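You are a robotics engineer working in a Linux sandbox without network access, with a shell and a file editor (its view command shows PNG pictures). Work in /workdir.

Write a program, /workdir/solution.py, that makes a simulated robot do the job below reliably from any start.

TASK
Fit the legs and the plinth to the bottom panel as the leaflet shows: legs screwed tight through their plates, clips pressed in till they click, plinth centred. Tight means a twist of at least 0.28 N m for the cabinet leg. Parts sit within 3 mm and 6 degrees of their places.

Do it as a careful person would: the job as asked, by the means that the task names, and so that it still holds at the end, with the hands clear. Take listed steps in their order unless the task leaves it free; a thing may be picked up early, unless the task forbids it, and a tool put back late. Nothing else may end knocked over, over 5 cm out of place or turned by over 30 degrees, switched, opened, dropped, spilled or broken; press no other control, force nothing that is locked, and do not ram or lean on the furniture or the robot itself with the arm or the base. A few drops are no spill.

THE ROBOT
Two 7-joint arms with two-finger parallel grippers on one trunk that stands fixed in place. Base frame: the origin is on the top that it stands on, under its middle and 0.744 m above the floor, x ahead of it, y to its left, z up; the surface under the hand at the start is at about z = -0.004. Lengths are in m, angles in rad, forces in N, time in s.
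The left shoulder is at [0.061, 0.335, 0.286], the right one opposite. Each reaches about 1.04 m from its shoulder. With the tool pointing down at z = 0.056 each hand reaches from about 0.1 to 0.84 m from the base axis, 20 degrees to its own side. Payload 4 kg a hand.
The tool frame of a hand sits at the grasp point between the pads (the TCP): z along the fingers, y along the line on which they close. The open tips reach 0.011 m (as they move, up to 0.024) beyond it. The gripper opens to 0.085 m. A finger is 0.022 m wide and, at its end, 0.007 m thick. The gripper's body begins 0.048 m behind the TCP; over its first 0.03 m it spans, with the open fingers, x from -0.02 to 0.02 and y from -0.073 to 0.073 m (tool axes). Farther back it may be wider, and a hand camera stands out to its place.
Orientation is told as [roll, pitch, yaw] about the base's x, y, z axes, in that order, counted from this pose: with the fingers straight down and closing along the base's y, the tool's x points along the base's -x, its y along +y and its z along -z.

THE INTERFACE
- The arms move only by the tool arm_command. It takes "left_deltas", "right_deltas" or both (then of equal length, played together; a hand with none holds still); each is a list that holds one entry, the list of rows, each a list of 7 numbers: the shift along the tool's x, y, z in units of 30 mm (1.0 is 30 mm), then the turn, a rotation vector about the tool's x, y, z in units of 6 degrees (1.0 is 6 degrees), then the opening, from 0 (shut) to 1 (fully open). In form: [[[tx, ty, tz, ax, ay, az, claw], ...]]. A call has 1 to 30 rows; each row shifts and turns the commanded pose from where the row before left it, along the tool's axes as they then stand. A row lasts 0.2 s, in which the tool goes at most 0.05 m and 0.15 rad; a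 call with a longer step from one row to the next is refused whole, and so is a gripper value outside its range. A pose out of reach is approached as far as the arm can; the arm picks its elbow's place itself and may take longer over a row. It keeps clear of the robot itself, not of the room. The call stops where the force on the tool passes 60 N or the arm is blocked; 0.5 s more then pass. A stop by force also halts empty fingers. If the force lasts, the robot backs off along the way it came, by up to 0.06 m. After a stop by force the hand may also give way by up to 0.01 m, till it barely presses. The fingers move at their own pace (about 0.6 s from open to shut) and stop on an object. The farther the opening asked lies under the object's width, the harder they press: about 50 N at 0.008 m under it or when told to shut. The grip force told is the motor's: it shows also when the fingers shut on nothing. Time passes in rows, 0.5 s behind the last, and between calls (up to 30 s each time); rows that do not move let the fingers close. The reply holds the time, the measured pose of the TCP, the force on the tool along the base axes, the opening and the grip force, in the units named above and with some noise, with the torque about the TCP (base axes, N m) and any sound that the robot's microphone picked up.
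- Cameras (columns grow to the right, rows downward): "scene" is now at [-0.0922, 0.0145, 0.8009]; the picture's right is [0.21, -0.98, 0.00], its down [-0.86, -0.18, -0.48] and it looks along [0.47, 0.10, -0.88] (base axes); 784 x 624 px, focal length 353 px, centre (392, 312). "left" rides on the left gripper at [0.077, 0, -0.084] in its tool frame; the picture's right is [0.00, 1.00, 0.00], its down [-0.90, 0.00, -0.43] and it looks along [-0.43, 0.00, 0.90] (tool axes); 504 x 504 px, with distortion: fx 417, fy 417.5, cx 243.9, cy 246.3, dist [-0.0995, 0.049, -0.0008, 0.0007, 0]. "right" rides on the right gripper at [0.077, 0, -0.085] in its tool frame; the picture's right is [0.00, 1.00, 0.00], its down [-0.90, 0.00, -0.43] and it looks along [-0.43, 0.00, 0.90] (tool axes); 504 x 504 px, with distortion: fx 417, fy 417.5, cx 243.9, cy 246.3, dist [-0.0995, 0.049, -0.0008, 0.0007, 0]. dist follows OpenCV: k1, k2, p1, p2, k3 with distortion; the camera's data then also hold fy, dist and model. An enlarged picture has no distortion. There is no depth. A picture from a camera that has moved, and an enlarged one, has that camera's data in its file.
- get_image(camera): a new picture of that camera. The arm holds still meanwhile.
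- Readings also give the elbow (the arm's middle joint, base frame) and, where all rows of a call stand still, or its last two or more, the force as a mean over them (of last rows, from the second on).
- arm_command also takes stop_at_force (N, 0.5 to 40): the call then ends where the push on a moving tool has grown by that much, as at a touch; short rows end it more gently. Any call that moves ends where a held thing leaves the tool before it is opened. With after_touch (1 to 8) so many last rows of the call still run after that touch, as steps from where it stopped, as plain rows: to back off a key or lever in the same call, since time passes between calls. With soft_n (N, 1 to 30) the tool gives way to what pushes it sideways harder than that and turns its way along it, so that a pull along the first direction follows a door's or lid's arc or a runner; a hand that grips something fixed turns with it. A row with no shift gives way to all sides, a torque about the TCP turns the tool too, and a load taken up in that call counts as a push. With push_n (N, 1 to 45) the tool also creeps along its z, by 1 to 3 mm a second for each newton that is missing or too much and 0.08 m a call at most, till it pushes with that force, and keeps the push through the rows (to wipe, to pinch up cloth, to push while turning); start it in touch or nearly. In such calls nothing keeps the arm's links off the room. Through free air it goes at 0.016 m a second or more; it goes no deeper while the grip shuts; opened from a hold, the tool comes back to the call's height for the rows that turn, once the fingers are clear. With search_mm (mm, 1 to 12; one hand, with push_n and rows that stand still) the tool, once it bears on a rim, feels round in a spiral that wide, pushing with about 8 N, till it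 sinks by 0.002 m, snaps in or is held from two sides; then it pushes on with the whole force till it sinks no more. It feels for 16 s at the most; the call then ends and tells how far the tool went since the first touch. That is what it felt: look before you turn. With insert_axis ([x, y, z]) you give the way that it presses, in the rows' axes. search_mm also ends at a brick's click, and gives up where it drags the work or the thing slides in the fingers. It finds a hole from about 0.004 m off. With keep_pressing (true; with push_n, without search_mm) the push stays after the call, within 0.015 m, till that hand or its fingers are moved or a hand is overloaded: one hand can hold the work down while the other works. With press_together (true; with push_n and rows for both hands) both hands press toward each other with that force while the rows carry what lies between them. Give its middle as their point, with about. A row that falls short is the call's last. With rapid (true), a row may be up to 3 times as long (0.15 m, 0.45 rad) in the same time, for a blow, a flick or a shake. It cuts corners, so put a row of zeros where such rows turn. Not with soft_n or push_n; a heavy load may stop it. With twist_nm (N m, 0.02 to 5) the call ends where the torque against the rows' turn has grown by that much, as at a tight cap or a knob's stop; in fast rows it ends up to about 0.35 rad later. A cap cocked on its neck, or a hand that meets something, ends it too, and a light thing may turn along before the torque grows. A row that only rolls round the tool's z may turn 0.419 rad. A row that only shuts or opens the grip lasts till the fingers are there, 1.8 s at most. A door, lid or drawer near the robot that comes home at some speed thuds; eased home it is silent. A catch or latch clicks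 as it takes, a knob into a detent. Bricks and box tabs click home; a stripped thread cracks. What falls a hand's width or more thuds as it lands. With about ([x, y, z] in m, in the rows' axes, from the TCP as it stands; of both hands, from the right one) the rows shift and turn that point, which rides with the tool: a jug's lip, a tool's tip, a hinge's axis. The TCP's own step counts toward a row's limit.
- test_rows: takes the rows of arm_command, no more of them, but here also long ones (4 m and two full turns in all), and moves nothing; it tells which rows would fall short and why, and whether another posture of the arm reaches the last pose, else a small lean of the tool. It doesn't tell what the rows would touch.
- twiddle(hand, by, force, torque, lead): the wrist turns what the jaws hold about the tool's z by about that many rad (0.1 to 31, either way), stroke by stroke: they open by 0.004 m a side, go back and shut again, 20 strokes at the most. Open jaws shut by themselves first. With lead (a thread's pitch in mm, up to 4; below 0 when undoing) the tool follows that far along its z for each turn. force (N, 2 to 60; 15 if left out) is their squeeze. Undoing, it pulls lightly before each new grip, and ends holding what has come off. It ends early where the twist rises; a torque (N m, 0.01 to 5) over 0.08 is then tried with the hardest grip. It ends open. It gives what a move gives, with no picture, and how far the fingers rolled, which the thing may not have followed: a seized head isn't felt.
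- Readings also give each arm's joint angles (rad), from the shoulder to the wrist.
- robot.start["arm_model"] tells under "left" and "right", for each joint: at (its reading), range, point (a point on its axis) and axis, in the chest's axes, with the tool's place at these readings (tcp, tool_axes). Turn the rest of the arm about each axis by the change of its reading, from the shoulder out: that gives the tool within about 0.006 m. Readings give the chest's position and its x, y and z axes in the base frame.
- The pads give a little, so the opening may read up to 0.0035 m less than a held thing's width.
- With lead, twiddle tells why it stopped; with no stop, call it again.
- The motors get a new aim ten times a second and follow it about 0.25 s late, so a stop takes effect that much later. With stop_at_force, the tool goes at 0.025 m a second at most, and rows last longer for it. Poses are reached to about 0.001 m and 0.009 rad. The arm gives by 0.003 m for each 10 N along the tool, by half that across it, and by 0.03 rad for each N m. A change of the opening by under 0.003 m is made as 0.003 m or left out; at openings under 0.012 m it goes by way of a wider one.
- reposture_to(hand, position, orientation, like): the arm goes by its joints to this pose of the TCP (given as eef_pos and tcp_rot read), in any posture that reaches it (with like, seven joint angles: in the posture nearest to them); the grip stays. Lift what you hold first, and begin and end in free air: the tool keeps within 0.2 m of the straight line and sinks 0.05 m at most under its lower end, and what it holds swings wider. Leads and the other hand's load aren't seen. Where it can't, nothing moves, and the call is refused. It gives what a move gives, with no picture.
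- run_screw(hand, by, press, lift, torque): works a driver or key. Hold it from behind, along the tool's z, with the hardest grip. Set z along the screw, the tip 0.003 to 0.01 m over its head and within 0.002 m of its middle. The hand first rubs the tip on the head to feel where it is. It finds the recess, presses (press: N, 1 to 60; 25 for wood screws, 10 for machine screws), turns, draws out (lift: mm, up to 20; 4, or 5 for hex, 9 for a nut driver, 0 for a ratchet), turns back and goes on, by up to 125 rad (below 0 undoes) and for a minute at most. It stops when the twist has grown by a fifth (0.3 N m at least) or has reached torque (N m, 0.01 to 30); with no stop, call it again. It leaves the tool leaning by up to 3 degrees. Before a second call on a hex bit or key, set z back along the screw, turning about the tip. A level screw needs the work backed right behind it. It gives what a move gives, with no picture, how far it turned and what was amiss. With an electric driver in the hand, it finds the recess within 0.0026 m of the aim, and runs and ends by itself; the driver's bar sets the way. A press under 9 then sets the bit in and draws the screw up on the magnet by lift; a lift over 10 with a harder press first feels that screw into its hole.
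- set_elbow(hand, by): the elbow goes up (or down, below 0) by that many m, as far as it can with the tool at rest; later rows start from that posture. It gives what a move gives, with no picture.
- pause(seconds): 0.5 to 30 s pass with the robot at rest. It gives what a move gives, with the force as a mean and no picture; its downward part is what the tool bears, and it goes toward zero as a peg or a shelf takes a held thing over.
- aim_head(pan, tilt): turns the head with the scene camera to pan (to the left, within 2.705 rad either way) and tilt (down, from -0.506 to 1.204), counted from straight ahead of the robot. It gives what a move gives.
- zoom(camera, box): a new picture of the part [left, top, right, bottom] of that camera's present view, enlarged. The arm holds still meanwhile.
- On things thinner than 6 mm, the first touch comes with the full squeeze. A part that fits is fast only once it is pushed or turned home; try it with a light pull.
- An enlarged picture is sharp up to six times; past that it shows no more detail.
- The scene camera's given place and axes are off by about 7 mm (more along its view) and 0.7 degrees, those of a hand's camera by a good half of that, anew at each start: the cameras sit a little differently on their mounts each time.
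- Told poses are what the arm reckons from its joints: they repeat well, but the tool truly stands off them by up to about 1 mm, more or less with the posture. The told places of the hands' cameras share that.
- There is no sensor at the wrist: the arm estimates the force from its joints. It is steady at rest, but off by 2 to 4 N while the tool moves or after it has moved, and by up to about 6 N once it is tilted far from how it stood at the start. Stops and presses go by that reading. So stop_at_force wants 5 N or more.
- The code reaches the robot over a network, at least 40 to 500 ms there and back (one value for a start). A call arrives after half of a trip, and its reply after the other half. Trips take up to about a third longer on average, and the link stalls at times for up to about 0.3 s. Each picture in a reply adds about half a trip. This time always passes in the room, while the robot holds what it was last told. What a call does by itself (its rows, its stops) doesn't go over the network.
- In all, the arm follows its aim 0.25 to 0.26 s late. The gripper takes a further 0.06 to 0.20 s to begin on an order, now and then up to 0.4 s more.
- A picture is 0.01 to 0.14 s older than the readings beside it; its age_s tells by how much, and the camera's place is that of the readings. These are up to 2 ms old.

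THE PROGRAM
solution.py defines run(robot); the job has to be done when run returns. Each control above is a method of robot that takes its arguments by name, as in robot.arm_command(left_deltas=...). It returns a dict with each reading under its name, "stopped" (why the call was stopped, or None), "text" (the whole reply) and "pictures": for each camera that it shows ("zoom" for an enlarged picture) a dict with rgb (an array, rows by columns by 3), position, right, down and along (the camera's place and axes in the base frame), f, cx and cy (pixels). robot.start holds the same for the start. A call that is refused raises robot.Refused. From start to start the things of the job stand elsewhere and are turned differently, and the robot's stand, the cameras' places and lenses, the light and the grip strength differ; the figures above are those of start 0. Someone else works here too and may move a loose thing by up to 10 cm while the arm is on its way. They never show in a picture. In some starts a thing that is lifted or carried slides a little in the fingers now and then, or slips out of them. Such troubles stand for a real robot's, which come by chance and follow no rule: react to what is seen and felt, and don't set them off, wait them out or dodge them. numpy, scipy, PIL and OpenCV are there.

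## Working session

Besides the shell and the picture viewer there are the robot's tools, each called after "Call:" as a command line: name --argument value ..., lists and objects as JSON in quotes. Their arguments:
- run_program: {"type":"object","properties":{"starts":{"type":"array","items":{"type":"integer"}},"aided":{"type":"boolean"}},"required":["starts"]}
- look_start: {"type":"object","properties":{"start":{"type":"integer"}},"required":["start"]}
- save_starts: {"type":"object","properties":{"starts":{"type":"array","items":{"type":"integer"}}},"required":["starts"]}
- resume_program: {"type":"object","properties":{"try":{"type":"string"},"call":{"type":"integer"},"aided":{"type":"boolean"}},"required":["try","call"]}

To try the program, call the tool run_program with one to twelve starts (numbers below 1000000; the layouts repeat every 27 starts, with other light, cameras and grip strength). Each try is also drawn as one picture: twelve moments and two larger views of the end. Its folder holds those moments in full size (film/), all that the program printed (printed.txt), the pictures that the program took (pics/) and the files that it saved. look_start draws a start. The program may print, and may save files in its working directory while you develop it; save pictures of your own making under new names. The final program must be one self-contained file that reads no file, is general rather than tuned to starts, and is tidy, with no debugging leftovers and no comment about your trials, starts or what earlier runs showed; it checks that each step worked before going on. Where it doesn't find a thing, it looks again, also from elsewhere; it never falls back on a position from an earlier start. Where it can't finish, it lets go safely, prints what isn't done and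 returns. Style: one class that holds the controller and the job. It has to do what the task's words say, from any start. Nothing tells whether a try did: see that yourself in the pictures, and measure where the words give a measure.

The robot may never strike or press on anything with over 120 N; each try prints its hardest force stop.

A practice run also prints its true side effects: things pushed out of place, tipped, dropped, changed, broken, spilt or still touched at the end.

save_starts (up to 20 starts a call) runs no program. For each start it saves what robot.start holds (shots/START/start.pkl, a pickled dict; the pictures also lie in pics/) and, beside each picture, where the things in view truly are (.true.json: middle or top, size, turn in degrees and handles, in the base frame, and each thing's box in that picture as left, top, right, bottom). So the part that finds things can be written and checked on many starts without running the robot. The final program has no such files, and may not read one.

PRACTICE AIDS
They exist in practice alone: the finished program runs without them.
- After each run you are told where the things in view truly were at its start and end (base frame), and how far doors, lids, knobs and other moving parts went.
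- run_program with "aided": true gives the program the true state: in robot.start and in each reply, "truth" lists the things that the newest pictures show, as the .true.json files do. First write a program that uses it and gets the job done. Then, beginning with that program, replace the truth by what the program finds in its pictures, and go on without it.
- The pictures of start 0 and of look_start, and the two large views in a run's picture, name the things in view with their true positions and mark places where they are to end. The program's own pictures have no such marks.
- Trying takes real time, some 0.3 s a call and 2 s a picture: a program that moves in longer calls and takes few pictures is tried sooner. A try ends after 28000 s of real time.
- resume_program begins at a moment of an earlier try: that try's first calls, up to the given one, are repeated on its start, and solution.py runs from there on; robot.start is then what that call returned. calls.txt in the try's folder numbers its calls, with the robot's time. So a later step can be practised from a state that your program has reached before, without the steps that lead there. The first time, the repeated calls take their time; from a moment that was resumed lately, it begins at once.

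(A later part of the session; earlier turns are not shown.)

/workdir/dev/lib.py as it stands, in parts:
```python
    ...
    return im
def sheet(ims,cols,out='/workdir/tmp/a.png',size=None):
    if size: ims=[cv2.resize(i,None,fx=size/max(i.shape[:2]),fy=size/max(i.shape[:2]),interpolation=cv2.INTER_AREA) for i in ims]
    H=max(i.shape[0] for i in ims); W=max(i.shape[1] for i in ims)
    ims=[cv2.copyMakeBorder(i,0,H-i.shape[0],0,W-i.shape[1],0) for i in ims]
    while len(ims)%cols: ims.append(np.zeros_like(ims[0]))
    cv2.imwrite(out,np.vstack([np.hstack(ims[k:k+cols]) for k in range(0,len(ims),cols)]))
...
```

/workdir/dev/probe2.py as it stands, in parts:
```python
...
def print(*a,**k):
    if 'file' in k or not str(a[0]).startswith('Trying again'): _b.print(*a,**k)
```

View /workdir/runs/053_start158/film.png

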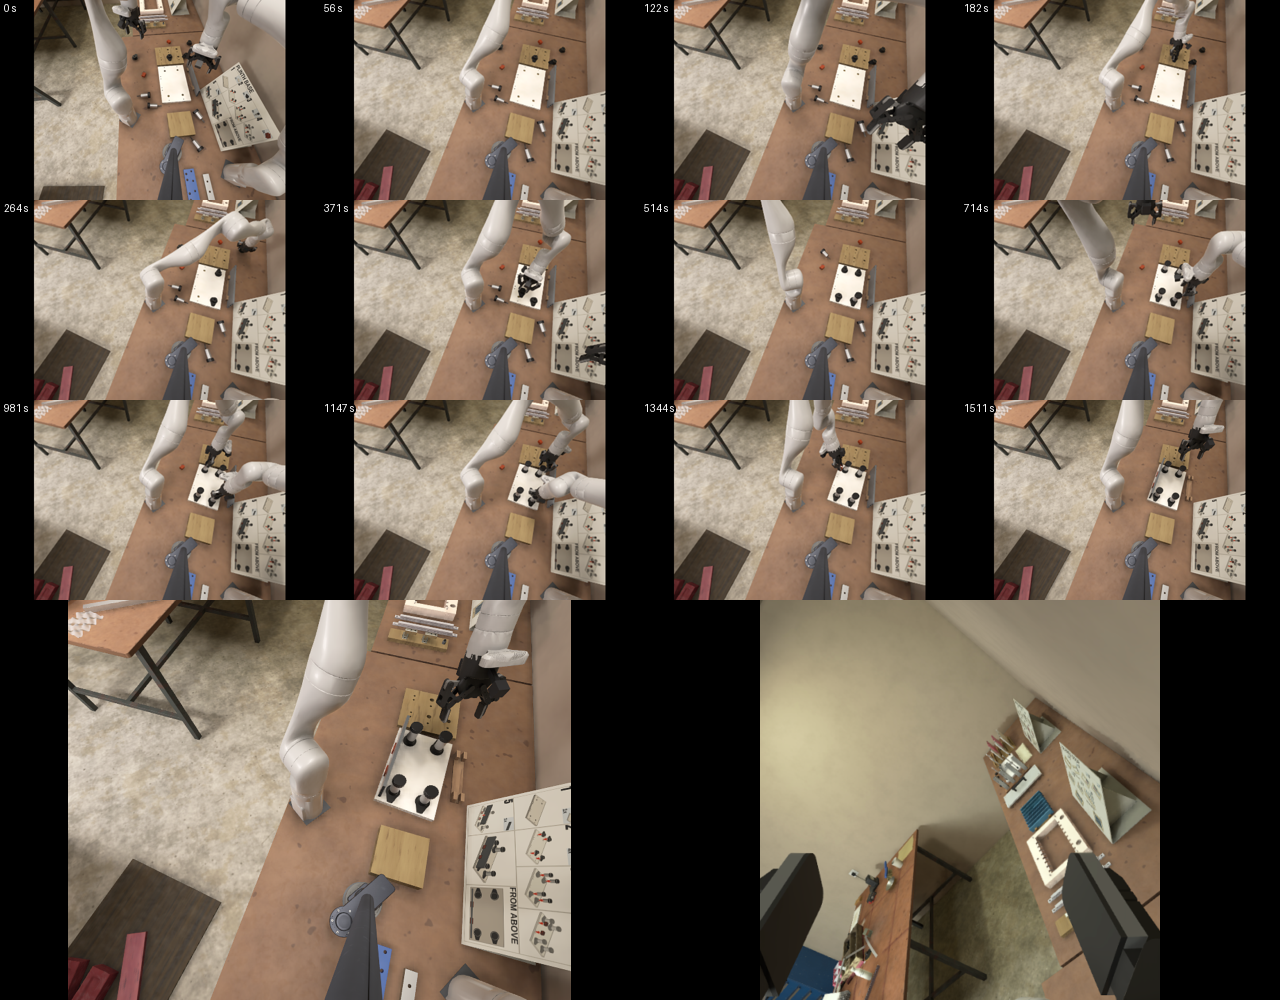

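```bash
cd /workdir && ls runs/053_start158 runs/053_start158/film && tail -5 runs/053_start158/calls.txt | cut -c1-200; grep -n aim_head runs/053_start158/calls.txt | tail -5 | cut -c1-200; ls dev | tr '\n' ' '
```

```text
runs/053_start158:
calls.txt
film
film.png
pics
printed.txt
solution.py

runs/053_start158/film:
00_0s.png
01_56s.png
02_122s.png
03_182s.png
04_264s.png
05_371s.png
06_514s.png
07_714s.png
08_981s.png
09_1147s.png
10_1344s.png
11_1511s.png
865 1508.9 s zoom
866 1509.9 s arm_command
867 1510.0 s zoom
868 1511.1 s arm_command
869 1511.2 s zoom
11:11 7.3 s aim_head
13:13 9.1 s aim_head
15:15 10.9 s aim_head
at.py base0.py drop.py e1.py e10.py e2.py e3.py e4.py e40.py e41.py e42.py e43.py e5.py e50.py e6.py e7.py e8.py e9.py full.py insp.py lib.py lint.py mont.py moved.py ortho0.py plot.py plot2.py plot3.py probe.py probe2.py res.py show.py slim.py sub.py t1.py t10.py t11.py t12.py t13.py t14.py t15.py t16.py t17.py t18.py t19.py t2.py t20.py t21.py t22.py t23.py t24.py t25.py t26.py t27.py t28.py t29.py t3.py t30.py t31.py t32.py t33.py t34.py t35.py t36.py t37.py t38.py t39.py t4.py t40.py t41.py t42.py t43.py t44.py t45.py t46.py t47.py t48.py t49.py t5.py t50.py t51.py t52.py t53.py t6.py t60.py t61.py t62.py t63.py t64.py t7.py t70.py t71.py t72.py t73.py t74.py t75.py t76.py t77.py t8.py t80.py t81.py t82.py t83.py t9.py t90.py t91.py t92.py trace.py truthmap.py tw.py v.py wrap.py 
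```

```bash
cd /workdir && cat > dev/chk.py <<'EOF'
"""reads lines 'start: text of truly at the end' and measures the parts against their seats, the frame fitted to panel middle and legs"""
import re,sys,numpy as np
for line in sys.stdin:
    if ':' not in line: continue
    name=line.split(':')[0]
    T={}
    for m in re.finditer(r'([a-z]+) \[([^\]]+)\] ?(-?[\d.]+)?',line):
        T.setdefault(m.group(1),[]).append([*map(float,m.group(2).split(',')),float(m.group(3) or 'nan')])
    P=np.array(T['panel'][0]); best=None
    for a in np.r_[P[3]+np.linspace(-.5,.5,11),P[3]+180+np.linspace(-.5,.5,11)]:
        c,s=np.cos(np.radians(a)),np.sin(np.radians(a)); R=np.array([[c,s,0],[-s,c,0],[0,0,1]])
        out={}
        for k,S in dict(plate=[(x,y,14) for x in(122,-122) for y in(50,-50)],leg=[(x,y,44) for x in(112,-112) for y in(50,-50)],clip=[(50,-88,16.3),(-50,-88,16.3)],plinth=[(0,-88,50)]).items():
            if k not in T: continue
            C=np.array(T[k]); L=(C[:,:3]-P[:3])@R.T*1e3
            out[k]=(max(np.linalg.norm(L-s,axis=1).min() for s in S), np.nanmax(np.abs((C[:,3]-P[3]+90)%180-90)) if k!='leg' else 0)
        cost=out['leg'][0]+(out['plinth'][0]>50)*100
        if best is None or cost<best[0]: best=cost,out
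    print(name,' '.join('%s %.1fmm %.0fdeg'%(k,*v) for k,v in best[1].items()))
EOF
python3 dev/chk.py <<'EOF'
154: panel [0.341,0.085,0.005]x
EOF
python3 dev/chk.py <<'EOF'
154: panel [0.336, 0.081, 0.005] -106; plate [0.419, 0.184, 0.019] 73; plate [0.349, -0.049, 0.019] -106; plate [0.253, -0.022, 0.019] -106; plate [0.322, 0.212, 0.019] 74; plinth [0.252, 0.106, 0.055] -106; leg [0.257, -0.012, 0.049]; leg [0.32, 0.202, 0.049]; leg [0.416, 0.174, 0.049]; leg [0.353, -0.041, 0.049]; clip [0.266, 0.154, 0.021] -107; clip [0.238, 0.058, 0.021] 73
155: panel [0.243, 0.571, -0.002] 34; plate [0.171, 0.461, 0.012] -146; plate [0.114, 0.544, 0.012] -146; plate [0.316, 0.681, 0.012] 34; plate [0.372, 0.599, 0.012] 34; plinth [0.293, 0.498, 0.048] -146; leg [0.123, 0.549, 0.042]; leg [0.364, 0.593, 0.042]; leg [0.179, 0.467, 0.042]; leg [0.308, 0.675, 0.042]; clip [0.252, 0.47, 0.015] -146; clip [0.334, 0.526, 0.015] -145
156: panel [0.357, 0.556, 0.004] -102; plate [0.43, 0.666, 0.017] 78; plate [0.382, 0.427, 0.017] -102; plate [0.332, 0.685, 0.017] 78; plate [0.284, 0.448, 0.017] -102; plinth [0.271, 0.574, 0.054] -102; leg [0.286, 0.457, 0.047]; leg [0.429, 0.656, 0.047]; leg [0.384, 0.437, 0.047]; leg [0.331, 0.676, 0.047]; clip [0.261, 0.525, 0.02] 79; clip [0.281, 0.623, 0.02] 78
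157: panel [0.398, 0.393, 0.007] -108; plate [0.483, 0.493, 0.021] 72; plate [0.388, 0.524, 0.021] 70; plate [0.313, 0.293, 0.021] -108; plate [0.408, 0.262, 0.021] -108; plinth [0.315, 0.42, 0.057] 72; leg [0.411, 0.271, 0.051]; leg [0.481, 0.484, 0.051]; leg [0.316, 0.302, 0.051]; leg [0.386, 0.515, 0.051]; clip [0.299, 0.373, 0.023] -108; clip [0.33, 0.468, 0.023] 72
159: panel [0.283, 0.307, 0.0] -91; plate [0.235, 0.43, 0.014] 89; plate [0.331, 0.185, 0.014] -91; plate [0.231, 0.186, 0.014] -91; plate [0.336, 0.428, 0.014] 89; plinth [0.195, 0.309, 0.05] -91; leg [0.231, 0.196, 0.044]; leg [0.335, 0.419, 0.044]; leg [0.235, 0.42, 0.044]; leg [0.331, 0.195, 0.044]; clip [0.196, 0.359, 0.016] 89; clip [0.194, 0.259, 0.016] -91
EOF
cat > dev/last.py <<'EOF'
"""the last close picture of each run, side by side -> tmp/a.png"""
import sys,glob,cv2,numpy as np
ims=[]
for r in sys.argv[1:]:
    fs=sorted(glob.glob(r+'/pics/*_zoom.png'),key=lambda f:int(f.split('/')[-1].split('_')[0]))
    for f in (fs[-3:] if len(sys.argv)==2 else fs[-1:]):
        im=cv2.imread(f); im=cv2.resize(im,(500,int(500*im.shape[0]/im.shape[1])))
        cv2.putText(im,r.split('_')[-1],(5,20),0,0.7,(0,255,255),2); ims.append(cv2.resize(im,(500,500)))
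while len(ims)%3: ims.append(np.zeros_like(ims[0]))
cv2.imwrite('tmp/a.png',np.vstack([np.hstack(ims[i:i+3]) for i in range(0,len(ims),3)]))
EOF
python3 dev/last.py runs/053_start158
```

```text
154 plate 1.4mm 1deg leg 0.8mm 0deg clip 0.6mm 1deg plinth 0.6mm 0deg
155 plate 0.6mm 0deg leg 0.8mm 0deg clip 1.0mm 1deg plinth 0.5mm 0deg
156 plate 1.9mm 0deg leg 1.3mm 0deg clip 0.6mm 1deg plinth 0.5mm 0deg
157 plate 0.8mm 2deg leg 0.6mm 0deg clip 0.4mm 0deg plinth 0.8mm 0deg
159 plate 1.3mm 0deg leg 0.8mm 0deg clip 0.9mm 0deg plinth 0.8mm 0degTraceback (most recent call last):
  File "/workdir/dev/chk.py", line 17, in <module>
    cost=out['leg'][0]+(out['plinth'][0]>50)*100
         ~~~^^^^^^^
KeyError: 'leg'
```

View /workdir/tmp/a.png

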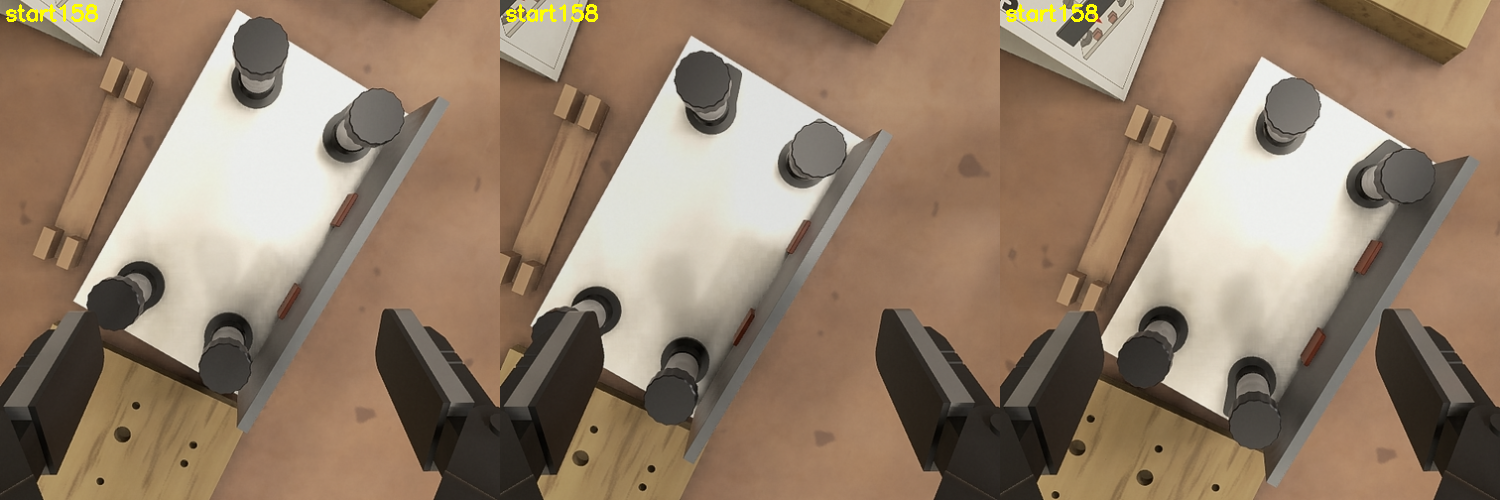

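Call:
run_program --starts '[160,161,162,163,164,165,166]'

```text
start 160: the program ran to its end; ended at 1663 s after 872 calls; force stops 0; side effects: none; picture: runs/054_start160/film.png
truly, at the start (base frame, m): bottom panel middle [0.374, 0.17, 0.005], turned -100.0 degrees; leg plate middle [0.573, 0.493, 0.013], turned -23.0 degrees; leg plate middle [0.203, 0.397, 0.011], turned 56.0 degrees; leg plate middle [0.613, 0.572, 0.011], turned 175.0 degrees; leg plate middle [0.355, 0.634, 0.011], turned -119.0 degrees; plinth board middle [0.521, 0.079, 0.041], turned -99.0 degrees; cabinet leg middle [0.214, 0.211, 0.014], turned -4.0 degrees; cabinet leg middle [0.378, -0.18, 0.014], turned 122.0 degrees; cabinet leg middle [0.157, 0.056, 0.014], turned -177.0 degrees; cabinet leg middle [0.121, -0.188, 0.014], turned -31.0 degrees; plinth clip middle [0.605, 0.335, 0.006], turned 135.0 degrees; plinth clip middle [0.249, 0.522, 0.006], turned -86.0 degrees; plate holder middle [0.426, 0.45, 0.004], turned -99.0 degrees; plinth rest middle [0.521, 0.079, 0.01], turned -99.0 degrees; hinge holder middle [0.386, 0.883, 0.005], turned -99.0 degrees; door hinge middle [0.343, 0.89, 0.023], turned -99.0 degrees
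truly, at the end (base frame, m): bottom panel middle [0.378, 0.174, 0.005], turned -106.0 degrees; leg plate middle [0.393, 0.044, 0.019], turned -107.0 degrees; leg plate middle [0.364, 0.305, 0.019], turned 74.0 degrees; leg plate middle [0.296, 0.071, 0.019], turned -106.0 degrees; leg plate middle [0.46, 0.277, 0.019], turned 75.0 degrees; plinth board middle [0.294, 0.199, 0.055], turned -106.0 degrees; cabinet leg middle [0.299, 0.08, 0.049], turned 164.0 degrees; cabinet leg middle [0.395, 0.053, 0.049], turned 171.0 degrees; cabinet leg middle [0.361, 0.296, 0.049], turned -102.0 degrees; cabinet leg middle [0.457, 0.268, 0.049], turned 19.0 degrees; plinth clip middle [0.28, 0.151, 0.021], turned -106.0 degrees; plinth clip middle [0.308, 0.247, 0.021], turned -106.0 degrees; plinth rest middle [0.522, 0.079, 0.01], turned -99.0 degrees; plate holder middle [0.426, 0.45, 0.004], turned -99.0 degrees; leg holder middle [0.225, -0.134, 0.017], turned -117.0 degrees
A leg is tight, with 0.77 N m after 3.1 turns.
A leg is tight, with 0.77 N m after 3.1 turns.
A leg is tight, with 0.85 N m after 3.1 turns.
A leg is tight, with 0.86 N m after 3.1 turns.
All parts are fitted: 2 clicks were heard, and the plinth is 0.6 mm off centre.

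start 161: the program ran to its end; ended at 2381 s after 1242 calls; force stops 0; side effects: none; picture: runs/054_start161/film.png
truly, at the start (base frame, m): bottom panel middle [0.29, 0.15, 0.006], turned 97.0 degrees; leg plate middle [0.547, 0.282, 0.012], turned -142.0 degrees; leg plate middle [0.038, 0.557, 0.012], turned -19.0 degrees; leg plate middle [0.479, 0.494, 0.012], turned 75.0 degrees; leg plate middle [0.507, 0.374, 0.012], turned -14.0 degrees; plinth board middle [0.429, 0.205, 0.042], turned -81.0 degrees; cabinet leg middle [0.116, -0.191, 0.015], turned -87.0 degrees; cabinet leg middle [0.39, -0.27, 0.015], turned 116.0 degrees; cabinet leg middle [0.491, -0.124, 0.015], turned -3.0 degrees; cabinet leg middle [0.29, -0.291, 0.015], turned 30.0 degrees; plinth clip middle [0.411, 0.399, 0.008], turned -67.0 degrees; leaflet middle [0.629, -0.077, 0.131], turned -81.0 degrees; leg holder middle [0.342, -0.143, 0.018], turned -81.0 degrees; plinth rest middle [0.429, 0.205, 0.011], turned -81.0 degrees; plate holder middle [0.265, 0.452, 0.005], turned -81.0 degrees; bush plate middle [0.392, -0.464, 0.004], turned -81.0 degrees
truly, at the end (base frame, m): bottom panel middle [0.314, 0.166, 0.006], turned 79.0 degrees; leg plate middle [0.241, 0.056, 0.02], turned -101.0 degrees; leg plate middle [0.289, 0.295, 0.02], turned 77.0 degrees; leg plate middle [0.314, 0.223, 0.028], turned 177.0 degrees; leg plate middle [0.338, 0.037, 0.02], turned -101.0 degrees; plinth board middle [0.457, 0.206, 0.042], turned -94.0 degrees; cabinet leg middle [0.287, 0.286, 0.05], turned 6.0 degrees; cabinet leg middle [0.385, 0.266, 0.05], turned -3.0 degrees; cabinet leg middle [0.341, 0.046, 0.05], turned -160.0 degrees; cabinet leg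 middle [0.243, 0.066, 0.05], turned -28.0 degrees; plinth clip middle [0.39, 0.1, 0.023], turned 78.0 degrees; plinth clip middle [0.123, 0.413, 0.008], turned 107.0 degrees; plate holder middle [0.265, 0.452, 0.005], turned -81.0 degrees; plinth rest middle [0.457, 0.206, 0.011], turned -94.0 degrees; leaflet middle [0.629, -0.077, 0.131], turned -81.0 degrees
y to take the clip to a seat
Trying again: no way to take the clip to a seat
Trying again: no way to take the clip to a seat
Trying again: no way to take the clip to a seat
Trying again: no way to take the clip to a seat
Trying again: no way to take the clip to a seat
Trying again: no way to take the clip to a seat
Trying again: no way to take the clip to a seat
Trying again: no way to take the clip to a seat
Trying again: no way to take the clip to a seat
Trying again: no way to take the clip to a seat
Trying again: no way to take the clip to a seat
Trying again: no way to take the clip to a seat
Trying again: no way to take the clip to a seat
Trying again: no way to take the clip to a seat
Trying again: no way to take the clip to a seat
Trying again: no way to take the clip to a seat
Trying again: no way to take the clip to a seat
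Trying again: no way to take the clip to a seat
Trying again: no way to take the clip to a seat
Trying again: no way to take the clip to a seat
Trying again: no way to take the clip to a seat
Trying again: no way to take the clip to a seat
Trying again: no way to take the clip to a seat
Trying again: no way to take the clip to a seat
Trying again: no way to take the clip to a seat
Trying again: no way to take the clip to a seat
Trying again: no way to take the clip to a seat
Trying again: no way to take the clip to a seat
Trying again: no way to take the clip to a seat
Trying again: no way to take the clip to a seat
Trying again: no way to take the clip to a seat
Trying again: no way to take the clip to a seat
Trying again: no way to take the clip to a seat
Trying again: no way to take the clip to a seat
Trying again: no way to take the clip to a seat
Trying again: no way to take the clip to a seat
Trying again: no way to take the clip to a seat
Trying again: no way to take the clip to a seat
Trying again: no way to take the clip to a seat
Trying again: no way to take the clip to a seat
Trying again: no way to take the clip to a seat
Trying again: no way to take the clip to a seat
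Trying again: no way to take the clip to a seat
Trying again: no way to take the clip to a seat
Trying again: no way to take the clip to a seat
Trying again: no way to take the clip to a seat
Trying again: no way to take the clip to a seat
Trying again: no way to take the clip to a seat
Trying again: no way to take the clip to a seat
Trying again: no way to take the clip to a seat
Trying again: no way to take the clip to a seat
Not done: clip, plinth

start 162: the program ran to its end; ended at 2345 s after 1140 calls; force stops 0; side effects: none; picture: runs/054_start162/film.png
truly, at the start (base frame, m): bottom panel middle [0.432, 0.187, 0.004], turned -145.0 degrees; leg plate middle [0.628, 0.608, 0.01], turned 54.0 degrees; leg plate middle [0.432, 0.398, 0.01], turned 165.0 degrees; leg plate middle [0.891, 0.21, 0.01], turned -58.0 degrees; leg plate middle [0.564, 0.49, 0.01], turned 159.0 degrees; plinth board middle [0.577, 0.083, 0.04], turned -144.0 degrees; cabinet leg middle [0.316, -0.058, 0.013], turned -162.0 degrees; cabinet leg middle [0.096, -0.121, 0.013], turned -8.0 degrees; cabinet leg middle [0.01, 0.131, 0.013], turned -178.0 degrees; cabinet leg middle [0.17, 0.265, 0.013], turned 136.0 degrees; plinth clip middle [0.731, 0.118, 0.006], turned -7.0 degrees; plinth clip middle [0.55, 0.341, 0.009], turned -69.0 degrees; leaflet middle [0.381, -0.213, 0.129], turned -145.0 degrees; plinth rest middle [0.577, 0.083, 0.009], turned -144.0 degrees; plate holder middle [0.687, 0.346, 0.003], turned -145.0 degrees; leg holder middle [0.186, 0.015, 0.016], turned -145.0 degrees
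truly, at the end (base frame, m): bottom panel middle [0.419, 0.201, 0.004], turned -151.0 degrees; leg plate middle [0.288, 0.186, 0.018], turned -151.0 degrees; leg plate middle [0.337, 0.098, 0.018], turned -151.0 degrees; leg plate middle [0.55, 0.218, 0.018], turned 28.0 degrees; leg plate middle [0.5, 0.305, 0.018], turned 29.0 degrees; plinth board middle [0.376, 0.278, 0.054], turned -151.0 degrees; cabinet leg middle [0.297, 0.19, 0.048], turned -176.0 degrees; cabinet leg middle [0.492, 0.3, 0.048], turned -101.0 degrees; cabinet leg middle [0.346, 0.103, 0.048], turned -123.0 degrees; cabinet leg middle [0.541, 0.213, 0.048], turned 146.0 degrees; plinth clip middle [0.419, 0.303, 0.021], turned -150.0 degrees; plinth clip middle [0.332, 0.254, 0.021], turned -151.0 degrees; plinth rest middle [0.577, 0.084, 0.009], turned -144.0 degrees; plate holder middle [0.692, 0.342, 0.003], turned -145.0 degrees; leg holder middle [0.186, 0.015, 0.016], turned -145.0 degrees
Trying again: stopped in row 1 (left hand): the held thing left the tool; the commanded pose is now the measured one
Trying again: no clear way for the right arm
Trying again: no clear way for the right arm
Trying again: stopped in row 4 (left hand): the held thing left the tool; the commanded pose is now the measured one
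Trying again: the leg is not where it was
Trying again: no clear way for the right arm
Trying again: no clear way for the right arm
Trying again: no clear way for the right arm
A leg is tight, with 0.84 N m after 3.0 turns.
A leg is tight, with 0.80 N m after 3.1 turns.
A leg is tight, with 0.85 N m after 3.1 turns.
A leg is tight, with 0.84 N m after 3.0 turns.
Trying again: the clip has been moved
Trying again: the clip is not where it was
Trying again: the clip did not click
Trying again: the clip did not click
All parts are fitted: 2 clicks were heard, and the plinth is 0.3 mm off centre.

start 163: the program ran to its end; ended at 1435 s after 813 calls; force stops 0; side effects: none; picture: runs/054_start163/film.png
truly, at the start (base frame, m): bottom panel middle [0.354, 0.289, 0.002], turned -104.0 degrees; leg plate middle [0.648, 0.385, 0.008], turned 178.0 degrees; leg plate middle [0.535, 0.682, 0.008], turned 141.0 degrees; leg plate middle [0.635, 0.503, 0.008], turned 7.0 degrees; plinth board middle [0.514, 0.291, 0.038], turned -104.0 degrees; cabinet leg middle [0.077, 0.089, 0.01], turned 125.0 degrees; cabinet leg middle [0.384, -0.16, 0.01], turned 166.0 degrees; cabinet leg middle [0.333, -0.21, 0.01], turned -9.0 degrees; cabinet leg middle [0.135, -0.06, 0.01], turned 40.0 degrees; plinth clip middle [0.301, 0.573, 0.003], turned -102.0 degrees; plate holder middle [0.441, 0.577, 0.001], turned -104.0 degrees; leg holder middle [0.356, 0.002, 0.014], turned -85.0 degrees; leaflet middle [0.6, 0.025, 0.126], turned -104.0 degrees; plinth rest middle [0.514, 0.291, 0.007], turned -104.0 degrees
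truly, at the end (base frame, m): bottom panel middle [0.35, 0.286, 0.002], turned -111.0 degrees; leg plate middle [0.44, 0.382, 0.015], turned 70.0 degrees; leg plate middle [0.347, 0.418, 0.015], turned 69.0 degrees; leg plate middle [0.353, 0.155, 0.015], turned -111.0 degrees; leg plate middle [0.26, 0.19, 0.015], turned -111.0 degrees; plinth board middle [0.268, 0.317, 0.052], turned -111.0 degrees; cabinet leg middle [0.437, 0.373, 0.045], turned 163.0 degrees; cabinet leg middle [0.357, 0.164, 0.045], turned -158.0 degrees; cabinet leg middle [0.264, 0.199, 0.045], turned 50.0 degrees; cabinet leg middle [0.344, 0.408, 0.045], turned -99.0 degrees; plinth clip middle [0.25, 0.271, 0.018], turned 69.0 degrees; plinth clip middle [0.286, 0.364, 0.018], turned -111.0 degrees; plinth rest middle [0.514, 0.291, 0.007], turned -104.0 degrees; leg holder middle [0.356, 0.002, 0.014], turned -85.0 degrees; plate holder middle [0.441, 0.577, 0.001], turned -104.0 degrees; leaflet middle [0.6, 0.025, 0.126], turned -104.0 degrees
Trying again: the plate has been moved
Trying again: the plate is not where it was
Trying again: no way to take the plate to a seat
A leg is tight, with 0.88 N m after 3.0 turns.
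A leg is tight, with 0.75 N m after 3.1 turns.
A leg is tight, with 0.81 N m after 3.0 turns.
A leg is tight, with 0.88 N m after 3.1 turns.
All parts are fitted: 2 clicks were heard, and the plinth is 0.7 mm off centre.

start 164: the program ran to its end; ended at 1544 s after 813 calls; force stops 0; side effects: none; picture: runs/054_start164/film.png
truly, at the start (base frame, m): bottom panel middle [0.259, -0.166, 0.008], turned 71.0 degrees; leg plate middle [0.21, 0.286, 0.014], turned 20.0 degrees; leg plate middle [0.396, 0.139, 0.02], turned -81.0 degrees; leg plate middle [0.139, 0.06, 0.014], turned 176.0 degrees; leg plate middle [0.565, -0.025, 0.014], turned -1.0 degrees; plinth board middle [0.49, -0.116, 0.044], turned -75.0 degrees; cabinet leg middle [0.532, -0.322, 0.016], turned 73.0 degrees; cabinet leg middle [0.18, -0.432, 0.016], turned 129.0 degrees; cabinet leg middle [0.285, -0.54, 0.016], turned 174.0 degrees; cabinet leg middle [0.495, -0.505, 0.016], turned -23.0 degrees; plinth clip middle [0.508, 0.267, 0.009], turned -69.0 degrees; plinth clip middle [0.502, 0.104, 0.009], turned -32.0 degrees; bush plate middle [0.448, -0.754, 0.006], turned -81.0 degrees; leg holder middle [0.396, -0.433, 0.02], turned -81.0 degrees; plinth rest middle [0.49, -0.116, 0.013], turned -75.0 degrees; jig fence middle [0.54, -0.795, 0.007], turned -81.0 degrees
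truly, at the end (base frame, m): bottom panel middle [0.267, -0.163, 0.008], turned 66.0 degrees; leg plate middle [0.271, -0.031, 0.021], turned 66.0 degrees; leg plate middle [0.171, -0.253, 0.021], turned -115.0 degrees; leg plate middle [0.262, -0.294, 0.021], turned -114.0 degrees; leg plate middle [0.362, -0.072, 0.021], turned 66.0 degrees; plinth board middle [0.347, -0.199, 0.058], turned -114.0 degrees; cabinet leg middle [0.267, -0.04, 0.051], turned -26.0 degrees; cabinet leg middle [0.266, -0.285, 0.051], turned 43.0 degrees; cabinet leg middle [0.358, -0.081, 0.051], turned 83.0 degrees; cabinet leg middle [0.175, -0.244, 0.051], turned 22.0 degrees; plinth clip middle [0.326, -0.244, 0.024], turned -114.0 degrees; plinth clip middle [0.367, -0.153, 0.024], turned -114.0 degrees; plinth rest middle [0.49, -0.116, 0.013], turned -75.0 degrees; leg holder middle [0.396, -0.433, 0.02], turned -81.0 degrees; plate holder middle [0.316, 0.161, 0.007], turned -81.0 degrees
A leg is tight, with 0.72 N m after 3.1 turns.
A leg is tight, with 0.73 N m after 3.1 turns.
A leg is tight, with 0.62 N m after 3.1 turns.
A leg is tight, with 0.79 N m after 3.1 turns.
All parts are fitted: 2 clicks were heard, and the plinth is 0.3 mm off centre.

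start 165: the program ran to its end; ended at 1493 s after 920 calls; force stops 0; side effects: none; picture: runs/054_start165/film.png
truly, at the start (base frame, m): bottom panel middle [0.32, 0.004, 0.002], turned -88.0 degrees; leg plate middle [0.563, 0.269, 0.008], turned 96.0 degrees; leg plate middle [0.549, 0.052, 0.008], turned -51.0 degrees; leg plate middle [0.472, 0.466, 0.008], turned 80.0 degrees; plinth board middle [0.455, 0.051, 0.038], turned -87.0 degrees; cabinet leg middle [0.168, -0.297, 0.011], turned 163.0 degrees; cabinet leg middle [0.296, -0.465, 0.011], turned -50.0 degrees; cabinet leg middle [0.42, -0.244, 0.011], turned -89.0 degrees; cabinet leg middle [0.464, -0.376, 0.011], turned -51.0 degrees; plinth clip middle [0.164, 0.219, 0.003], turned -121.0 degrees; plinth clip middle [0.066, 0.067, 0.003], turned 100.0 degrees; leaflet middle [0.612, -0.258, 0.126], turned -88.0 degrees; leg holder middle [0.317, -0.286, 0.014], turned -98.0 degrees; plinth rest middle [0.455, 0.051, 0.007], turned -87.0 degrees; plate holder middle [0.309, 0.302, 0.001], turned -88.0 degrees; bush plate middle [0.326, -0.623, 0.0], turned -88.0 degrees
truly, at the end (base frame, m): bottom panel middle [0.322, 0.012, 0.002], turned -93.0 degrees; leg plate middle [0.378, 0.13, 0.016], turned 87.0 degrees; leg plate middle [0.365, -0.112, 0.016], turned -93.0 degrees; leg plate middle [0.278, 0.136, 0.016], turned 87.0 degrees; leg plate middle [0.266, -0.107, 0.016], turned -93.0 degrees; plinth board middle [0.234, 0.017, 0.052], turned -93.0 degrees; cabinet leg middle [0.366, -0.102, 0.046], turned -150.0 degrees; cabinet leg middle [0.266, -0.097, 0.046], turned 0.0 degrees; cabinet leg middle [0.278, 0.127, 0.046], turned -117.0 degrees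; cabinet leg middle [0.377, 0.121, 0.046], turned 40.0 degrees; plinth clip middle [0.231, -0.033, 0.018], turned 87.0 degrees; plinth clip middle [0.236, 0.067, 0.018], turned -93.0 degrees; plinth rest middle [0.455, 0.051, 0.007], turned -87.0 degrees; plate holder middle [0.309, 0.302, 0.001], turned -88.0 degrees; leg holder middle [0.317, -0.286, 0.014], turned -98.0 degrees; leaflet middle [0.612, -0.258, 0.126], turned -88.0 degrees
A leg is tight, with 0.82 N m after 3.1 turns.
A leg is tight, with 0.85 N m after 3.1 turns.
A leg is tight, with 0.78 N m after 3.1 turns.
A leg is tight, with 0.78 N m after 3.1 turns.
All parts are fitted: 2 clicks were heard, and the plinth is 0.4 mm off centre.

start 166: the program ran to its end; ended at 1750 s after 959 calls; force stops 0; side effects: none; picture: runs/054_start166/film.png
truly, at the start (base frame, m): bottom panel middle [0.317, 0.309, 0.008], turned -90.0 degrees; leg plate middle [0.652, 0.375, 0.014], turned -8.0 degrees; leg plate middle [0.632, 0.607, 0.014], turned -137.0 degrees; leg plate middle [0.161, 0.581, 0.014], turned 159.0 degrees; leg plate middle [0.279, 0.758, 0.014], turned 176.0 degrees; plinth board middle [0.482, 0.328, 0.044], turned -96.0 degrees; cabinet leg middle [0.389, 0.119, 0.022], turned -11.0 degrees; cabinet leg middle [0.457, 0.046, 0.017], turned -117.0 degrees; cabinet leg middle [0.086, 0.166, 0.017], turned 153.0 degrees; cabinet leg middle [0.159, 0.053, 0.017], turned -27.0 degrees; plinth clip middle [0.167, 0.461, 0.009], turned 85.0 degrees; plinth clip middle [0.374, 0.733, 0.009], turned 172.0 degrees; leg holder middle [0.326, 0.001, 0.02], turned -93.0 degrees; leaflet middle [0.626, 0.018, 0.132], turned -93.0 degrees; plate holder middle [0.368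, 0.6, 0.007], turned -93.0 degrees; plinth rest middle [0.482, 0.328, 0.013], turned -96.0 degrees
truly, at the end (base frame, m): bottom panel middle [0.328, 0.306, 0.008], turned -95.0 degrees; leg plate middle [0.366, 0.18, 0.022], turned -96.0 degrees; leg plate middle [0.267, 0.19, 0.022], turned -96.0 degrees; leg plate middle [0.389, 0.422, 0.022], turned 85.0 degrees; leg plate middle [0.289, 0.432, 0.022], turned 85.0 degrees; plinth board middle [0.24, 0.314, 0.058], turned -95.0 degrees; cabinet leg middle [0.268, 0.199, 0.052], turned 126.0 degrees; cabinet leg middle [0.388, 0.413, 0.054], turned 2.0 degrees; cabinet leg middle [0.367, 0.19, 0.052], turned -106.0 degrees; cabinet leg middle [0.289, 0.422, 0.052], turned -116.0 degrees; plinth clip middle [0.245, 0.364, 0.024], turned 85.0 degrees; plinth clip middle [0.236, 0.264, 0.024], turned 85.0 degrees; plinth rest middle [0.482, 0.328, 0.013], turned -96.0 degrees; plate holder middle [0.368, 0.6, 0.007], turned -93.0 degrees; leg holder middle [0.326, 0.001, 0.02], turned -93.0 degrees; leaflet middle [0.626, 0.018, 0.132], turned -93.0 degrees
Trying again: stopped in row 4 (right hand): the held thing left the tool; the commanded pose is now the measured one
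Trying again: the leg is not where it was
A leg is tight, with 0.72 N m after 3.1 turns.
A leg is tight, with 0.78 N m after 3.0 turns.
A leg is tight, with 0.73 N m after 3.1 turns.
A leg is tight, with 0.53 N m after 1.1 turns.
Trying again: the panel is not where it was
All parts are fitted: 2 clicks were heard, and the plinth is 0.1 mm off centre.
```

View /workdir/runs/054_start161/film.png

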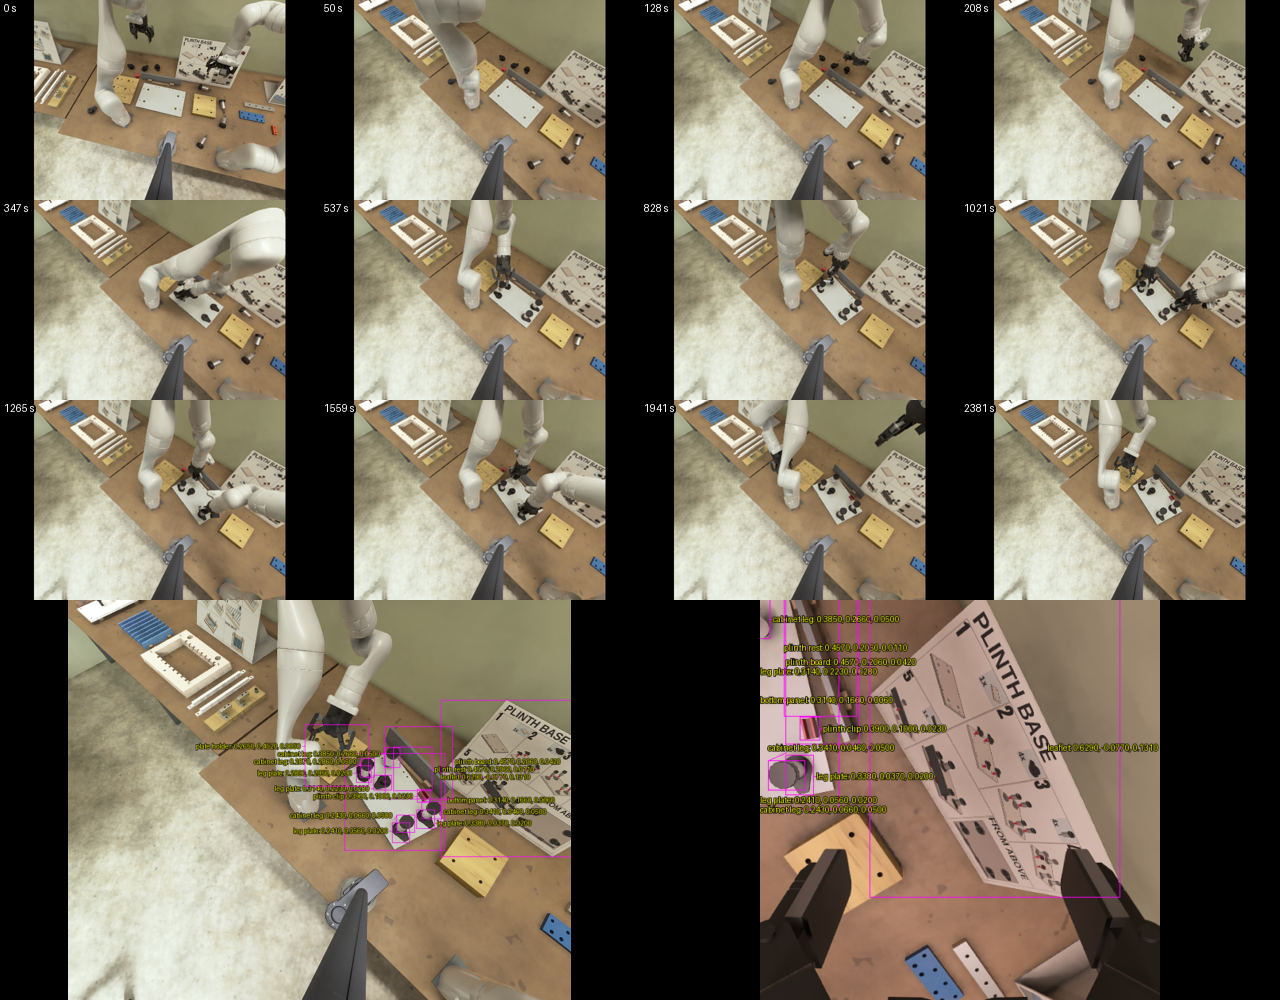

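```bash
cd /workdir; uniq -c runs/054_start161/printed.txt | cut -c1-200; sed -n 251,450p src/n_job.py
```

```text
      1 A leg is tight, with 0.82 N m after 3.2 turns.
      1 Trying again: the leg has been moved
      1 Trying again: a leg is not in its seat
      1 A leg is tight, with 0.88 N m after 3.1 turns.
      1 A leg is tight, with 0.89 N m after 3.0 turns.
      1 A leg is tight, with 0.95 N m after 3.1 turns.
      1 Trying again: stopped (left hand): the held thing left the tool; the commanded pose is now the measured one
      1 Trying again: the clip is not where it was
     60 Trying again: no way to take the clip to a seat
      1 Not done: clip, plinth

    def look_ahead(self, part):
        """What it costs to seat the part, new grips included: from each grasp, and from where it may be laid."""
        stages = part.home[None] if part.kind == "plinth" else self.staging_poses(part, RESTING[part.kind][0])
        grasps, held = GRASPS[part.kind], self.seating_costs(part.kind)
        handling = self.grasp_table(part.kind, stages, True, 0.007)
        for _ in range(3):
            laid = (handling + held + grasps.cost).min((1, 2)) + 4
            passed = (passing_table(part.kind) + (held + grasps.cost)[::-1, None]).min(2)
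            held = np.minimum(np.minimum(held, passed), (handling + laid[:, None, None]).min(0))
        return SimpleNamespace(held=held, stages=stages, laid=laid)

    def plan_pick(self, part):
        """The way to take the part that costs least, with all that follows till it is seated."""
        self.map_obstacles(part)
        grasps, ways, part.home, part.ahead = GRASPS[part.kind], SAME_WAYS[part.kind], part.pose, None

        def cheapest(onward, limit):
            best = None
            for (play, vector, extra), (h, hand) in itertools.product(APPROACHES, enumerate(HANDS)):
                if extra + (onward[h] + grasps.cost).min() >= limit:
                    continue
                turned = askew(grasps, vector)
                costs, over = self.grasp_costs(hand, part.pose @ ways, turned, onward[h] < limit, play)
                costs += grasps.cost + self.effort(hand, over) + extra + onward[h]
                i, g = np.unravel_index(costs.argmin(), costs.shape)
                if costs[i, g] < limit:
                    limit = costs[i, g]
                    best = SimpleNamespace(hand=hand, grasp=turned.pose[g], settled=grasps.pose[g], play=play,
                                           width=grasps.width[g], final=grasps.final[g], same=ways[i], over=over[i, g])
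                    best.note = (hand, '%.1f of %.1f' % (limit - onward[h, g], limit), 'w%.0f' % (grasps.width[g] * 1e3), vector, show(grasps.pose[g] @ FINGERS_DOWN))  # DEV
            return best

        plan = cheapest(self.seating_costs(part.kind), 5)
        if plan is None:
            part.ahead = self.look_ahead(part)
            plan = cheapest(part.ahead.held, np.inf)
        if plan is None:
            raise RuntimeError(f"no way to take the {part.kind} to a seat")
        log('pick plan', *plan.note)
        return plan

    def plan_placing(self, hand, poses, extra):
        """Of the poses, each with its extra cost, the one that the held part is best brought to."""
        held, ways = self.held[hand], SAME_WAYS[self.held[hand].kind]
        grasp = SimpleNamespace(pose=inverse(held.pose)[None], width=np.array([self.gap(hand)]))
        costs, over = self.grasp_costs(hand, poses[:, None] @ ways, grasp, True, 0.003, 0.001)
        costs = (costs + self.effort(hand, over))[..., 0] + np.reshape(extra, (-1, 1))
        k, i = np.unravel_index(costs.argmin(), costs.shape)
        return SimpleNamespace(cost=costs[k, i], hand=hand, goal=poses[k] @ ways[i], over=over[k, i, 0],
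                               grasp=grasp.pose[0])

    def plan_unloading(self, hand, extra=0):
        """A way to put the held part on the bench just as it lies in the fingers."""
        held = self.held[hand]
        return self.plan_placing(hand, shift(0.008 * Z) @ self.staging_poses(held, FINGERS_DOWN @ held.pose), extra)

    def plan_meeting(self, giver, grasp, width):
        """The postures in which the hands best meet in the air, for the other to take the held part by that grasp."""
        held, taker = self.held[giver], other_hand(giver)
        given, shoulders = inverse(held.pose), [self.arm[hand].points[0] * [1, 1, 0] for hand in (giver, taker)]
        across = unit(given[:3, 2] - grasp[:3, 2])
        aside = unit(np.cross(across, given[:3, 2] + 0.01 * given[:3, 0]))
        level = np.eye(4)
        level[:3, :3] = across, aside, np.cross(across, aside)
        spots = self.bench_spots(0.08)
        spots = spots[np.argsort(length(spots - 0.38 * X))[:20]]
        spots = np.vstack([spots + (self.top + height) * Z for height in (0.14, 0.22, 0.32)])
        yaw, pitch, roll = block((0, 0.6, -0.6), (0, 0.5, -0.5), (0, 0.6, -0.6, 1.2, -1.2)).T
        turns = turn(Z, heading(shoulders[1] - shoulders[0]) + yaw) @ turn(Y, pitch) @ turn(X, roll) @ level
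        poses = (shift(spots)[:, None] @ turns @ shift(-place_of(grasp))).reshape(-1, 4, 4)
        costs, postures = 3 * poses[:, 2, 3], []
        stops = shift(np.outer([0, HOVER], -Z))
        for hand, path, balls in ((giver, given @ stops, self.load_balls(giver)),
                                  (taker, grasp @ stops[::-1], hand_balls(0.085))):
            over, cost = self.best_posture(hand, poses[:, None] @ path)
            costs += cost + self.effort(hand, over) + np.where(self.hand_gap(balls, poses @ path[0]) > 0.035, 0, np.inf)
            postures.append(over)
        for k in np.argsort(costs)[:min(np.isfinite(costs).sum(), 30)]:
            ours = self.moving_balls(giver, postures[0][k][None], self.load_balls(giver))
            theirs = self.moving_balls(taker, postures[1][k][None], gripping_balls(width, 0.007))
            if ball_gap(ours, theirs[0])[0] > 0.024:
                return SimpleNamespace(cost=costs[k], hand=taker, settled=grasp, width=width, play=0.007,
                                       offer=postures[0][k], over=postures[1][k])
        return None

    def plan_passing(self, giver, limit):
        """The best hand-over of the held part, if there is one that costs less than the limit."""
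        held, grasps = self.held[giver], GRASPS[self.held[giver].kind]
        costs = (passing_costs(held.kind, inverse(held.pose), self.gap(giver)) + grasps.cost + self.doubt()
                 + held.ahead.held[HANDS.index(other_hand(giver))])
        takers, options = SAME_WAYS[held.kind][:, None] @ grasps.pose, []
        while costs.min() < limit and len(options) < 2:
            i, g = np.unravel_index(costs.argmin(), costs.shape)
            plan = self.plan_meeting(giver, takers[i, g], grasps.width[g])
            if plan:
                plan.cost, plan.final = plan.cost + costs[i, g], grasps.final[g]
                options.append(plan)
            costs[(takers[..., :3, :3] * takers[i, g, :3, :3]).sum((2, 3)) > 2.6] = np.inf
        return min(options, key=lambda option: option.cost, default=None)

    def find_holds(self, part, grasps, play, move=np.eye(4)):
        """The ways, easiest first, to put a hand to a seated part that is to stay or be pushed along the move.

        Jaws that face the move can stay slack, so that they put no twist on the part.
        """
        self.map_obstacles(part)
        ways, holds = SAME_WAYS[part.kind], []
        jaws = (part.pose @ ways[:, None] @ grasps.pose)[..., :3, 1]
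        aslant = length(np.cross(jaws, unit(place_of(move @ part.pose - part.pose))))
        openings = (grasps.width + SLACK) * (aslant < 0.55)
        ends = np.array([part.pose, move @ part.pose])[:, None] @ ways
        for hand in HANDS:
            costs, over = self.grasp_costs(hand, ends, grasps, True, play)
            costs = costs.mean(0) + grasps.cost + self.effort(hand, over[0]) + 12 * aslant.clip(0, 0.55) ** 2
            holds += [SimpleNamespace(cost=costs[i, g], hand=hand, part=part, grasp=grasps.pose[g], play=play,
                                      width=grasps.width[g], same=ways[i], over=over[0, i, g], opening=openings[i, g])
                      for i, g in np.argwhere(costs < np.inf)]
        self.map_obstacles()
        return sorted(holds, key=lambda hold: hold.cost)

    def plan_touch(self, part, grasps, play):
        holds = self.find_holds(part, grasps, play)
        if not holds:
            raise RuntimeError(f"the {part.kind} is out of reach")
        return holds[0]

    def holding_balls(self, holds):
        """For each of one hand's holds, the balls that the arm fills while it hovers and while it holds."""
        balls = hand_balls(holds[0].width + 2 * holds[0].play)
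        balls = self.moving_balls(holds[0].hand, np.array([hold.over for hold in holds]), balls[balls[:, 3] > 0.01])
        return np.concatenate([balls, balls - [0, 0, HOVER, 0]], 1)

    def clip_strain(self, panel):
        """With the panel in that pose, what it costs to reach the worst of the clips' free seats."""
        now, count = self.panel.pose, len(self.free_seats("clip"))
        if not count:
            return 0
        self.move_panel(panel)
        self.map_obstacles()
        poses, extra = self.entries("clip")
        costs = self.grasp_table("clip", poses, GRASPS["clip"].final, 0.003).min((1, 2)) + extra
        self.move_panel(now)
        return costs.reshape(count, -1).min(1).max()

    def plan_panel_shift(self):
        """A short slide of the panel over free bench that gives more room at the clips' seats, if there is one."""
        now, shape = self.panel.pose, SHAPES["panel"]
        least, best = self.clip_strain(now) - 0.5, None
        steps = grid(0.0451, 0.0451, 0.0451, step=0.005)
        ways = np.array([now @ shift(share * steps * [1, 1, 0]) @ turn(Z, 5 * share * steps[:, 2])
                         for share in (0, 0.5, 1)])
        self.map_obstacles(self.panel, *(thing for thing in self.things if thing.seat is not None))
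        gaps = self.field[..., 0][cell_of(apply(ways, shape.edge[shape.edge[:, 2] < -0.015][::2]))]
        strayed = inverse(self.panel.home) @ ways[2]
        free = ((gaps >= gaps[0].clip(0, 12)).all((0, 2)) & (length(place_of(strayed)) < 0.0451)
                & (strayed[:, 0, 0] > 0.95))
        columns = np.array([arm.points[0, :2] for arm in self.arm.values()] + [MAST_BALLS[0, :2]])
        room = length(apply(ways[2], place_of(self.free_seats("clip")))[..., None, :2] - columns).min((1, 2))
        for k in np.flatnonzero(free)[np.argsort((0.2 * length(steps) - room.clip(0, 0.17))[free])[:40]]:
            strain = self.clip_strain(ways[2, k]) + 20 * length(steps[k])
            if strain < least:
                least, best = strain, ways[2, k] @ inverse(now)
        log('shift', least, best is not None and show(inverse(now) @ best @ now))
        return best

    def plan_sliding(self, move):
        """Both hands' holds on two of the legs, clear of each other, for sliding the panel by that move."""
        holds = [hold for leg in self.seated("leg") for hold in self.find_holds(leg, LEG_HOLDS, 0.007, move)]
        lefts, rights = ([hold for hold in holds if hold.hand == hand] for hand in HANDS)
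        options = []
        if lefts and rights:
            balls, costs = self.holding_balls(rights), np.array([hold.cost for hold in rights])
            for left in sorted(lefts, key=lambda hold: hold.cost)[::len(lefts) // 60 + 1]:
                total = left.cost + costs + crowding(ball_gap(balls, self.holding_balls([left])[0]))
                options.append((total.min(), left, rights[total.argmin()]))
        cost, *pair = min(options, key=lambda option: option[0], default=(np.inf,))
        if cost == np.inf:
            raise RuntimeError("no way to slide the panel with both hands")
        log('slide %.1f' % cost, length(middle(pair[0].part) - middle(pair[1].part)))
        return pair

    def plan_tightening(self, leg):
        """One hand's strokes about the leg, and the other's hold on another leg, clear of each other."""
        drag = leg.pose @ turn(Z, -0.005) @ inverse(leg.pose)
        holds = [hold for other in self.seated("leg") if other is not leg
                 for hold in self.find_holds(other, LEG_HOLDS, 0.007, drag)]
        for hold in holds:
            hold.cost += 1 / length(middle(hold.part) - middle(leg))
        ways, balls, options = SAME_WAYS["leg"], hand_balls(TWISTS.width[0] + 0.014), []
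        self.map_obstacles(leg)
        for hand, arc in itertools.product(HANDS, (1.2, 0.8, 0.45)):
            helps = [hold for hold in holds if hold.hand != hand]
            if not helps:
                continue
            helper, helping = self.holding_balls(helps), np.array([hold.cost for hold in helps])
            middles = (leg.pose @ ways[:, None] @ TWISTS.pose).reshape(-1, 4, 4)
            swings = leg.pose @ turn(Z, arc * np.array([0, 0.5, 1, 0.5, 0, -0.5, -1])) @ inverse(leg.pose)
            paths = np.concatenate([lifted(middles, HOVER)[:, None], swings @ middles[:, None]], 1)
            over, costs = self.best_posture(hand, paths)
```

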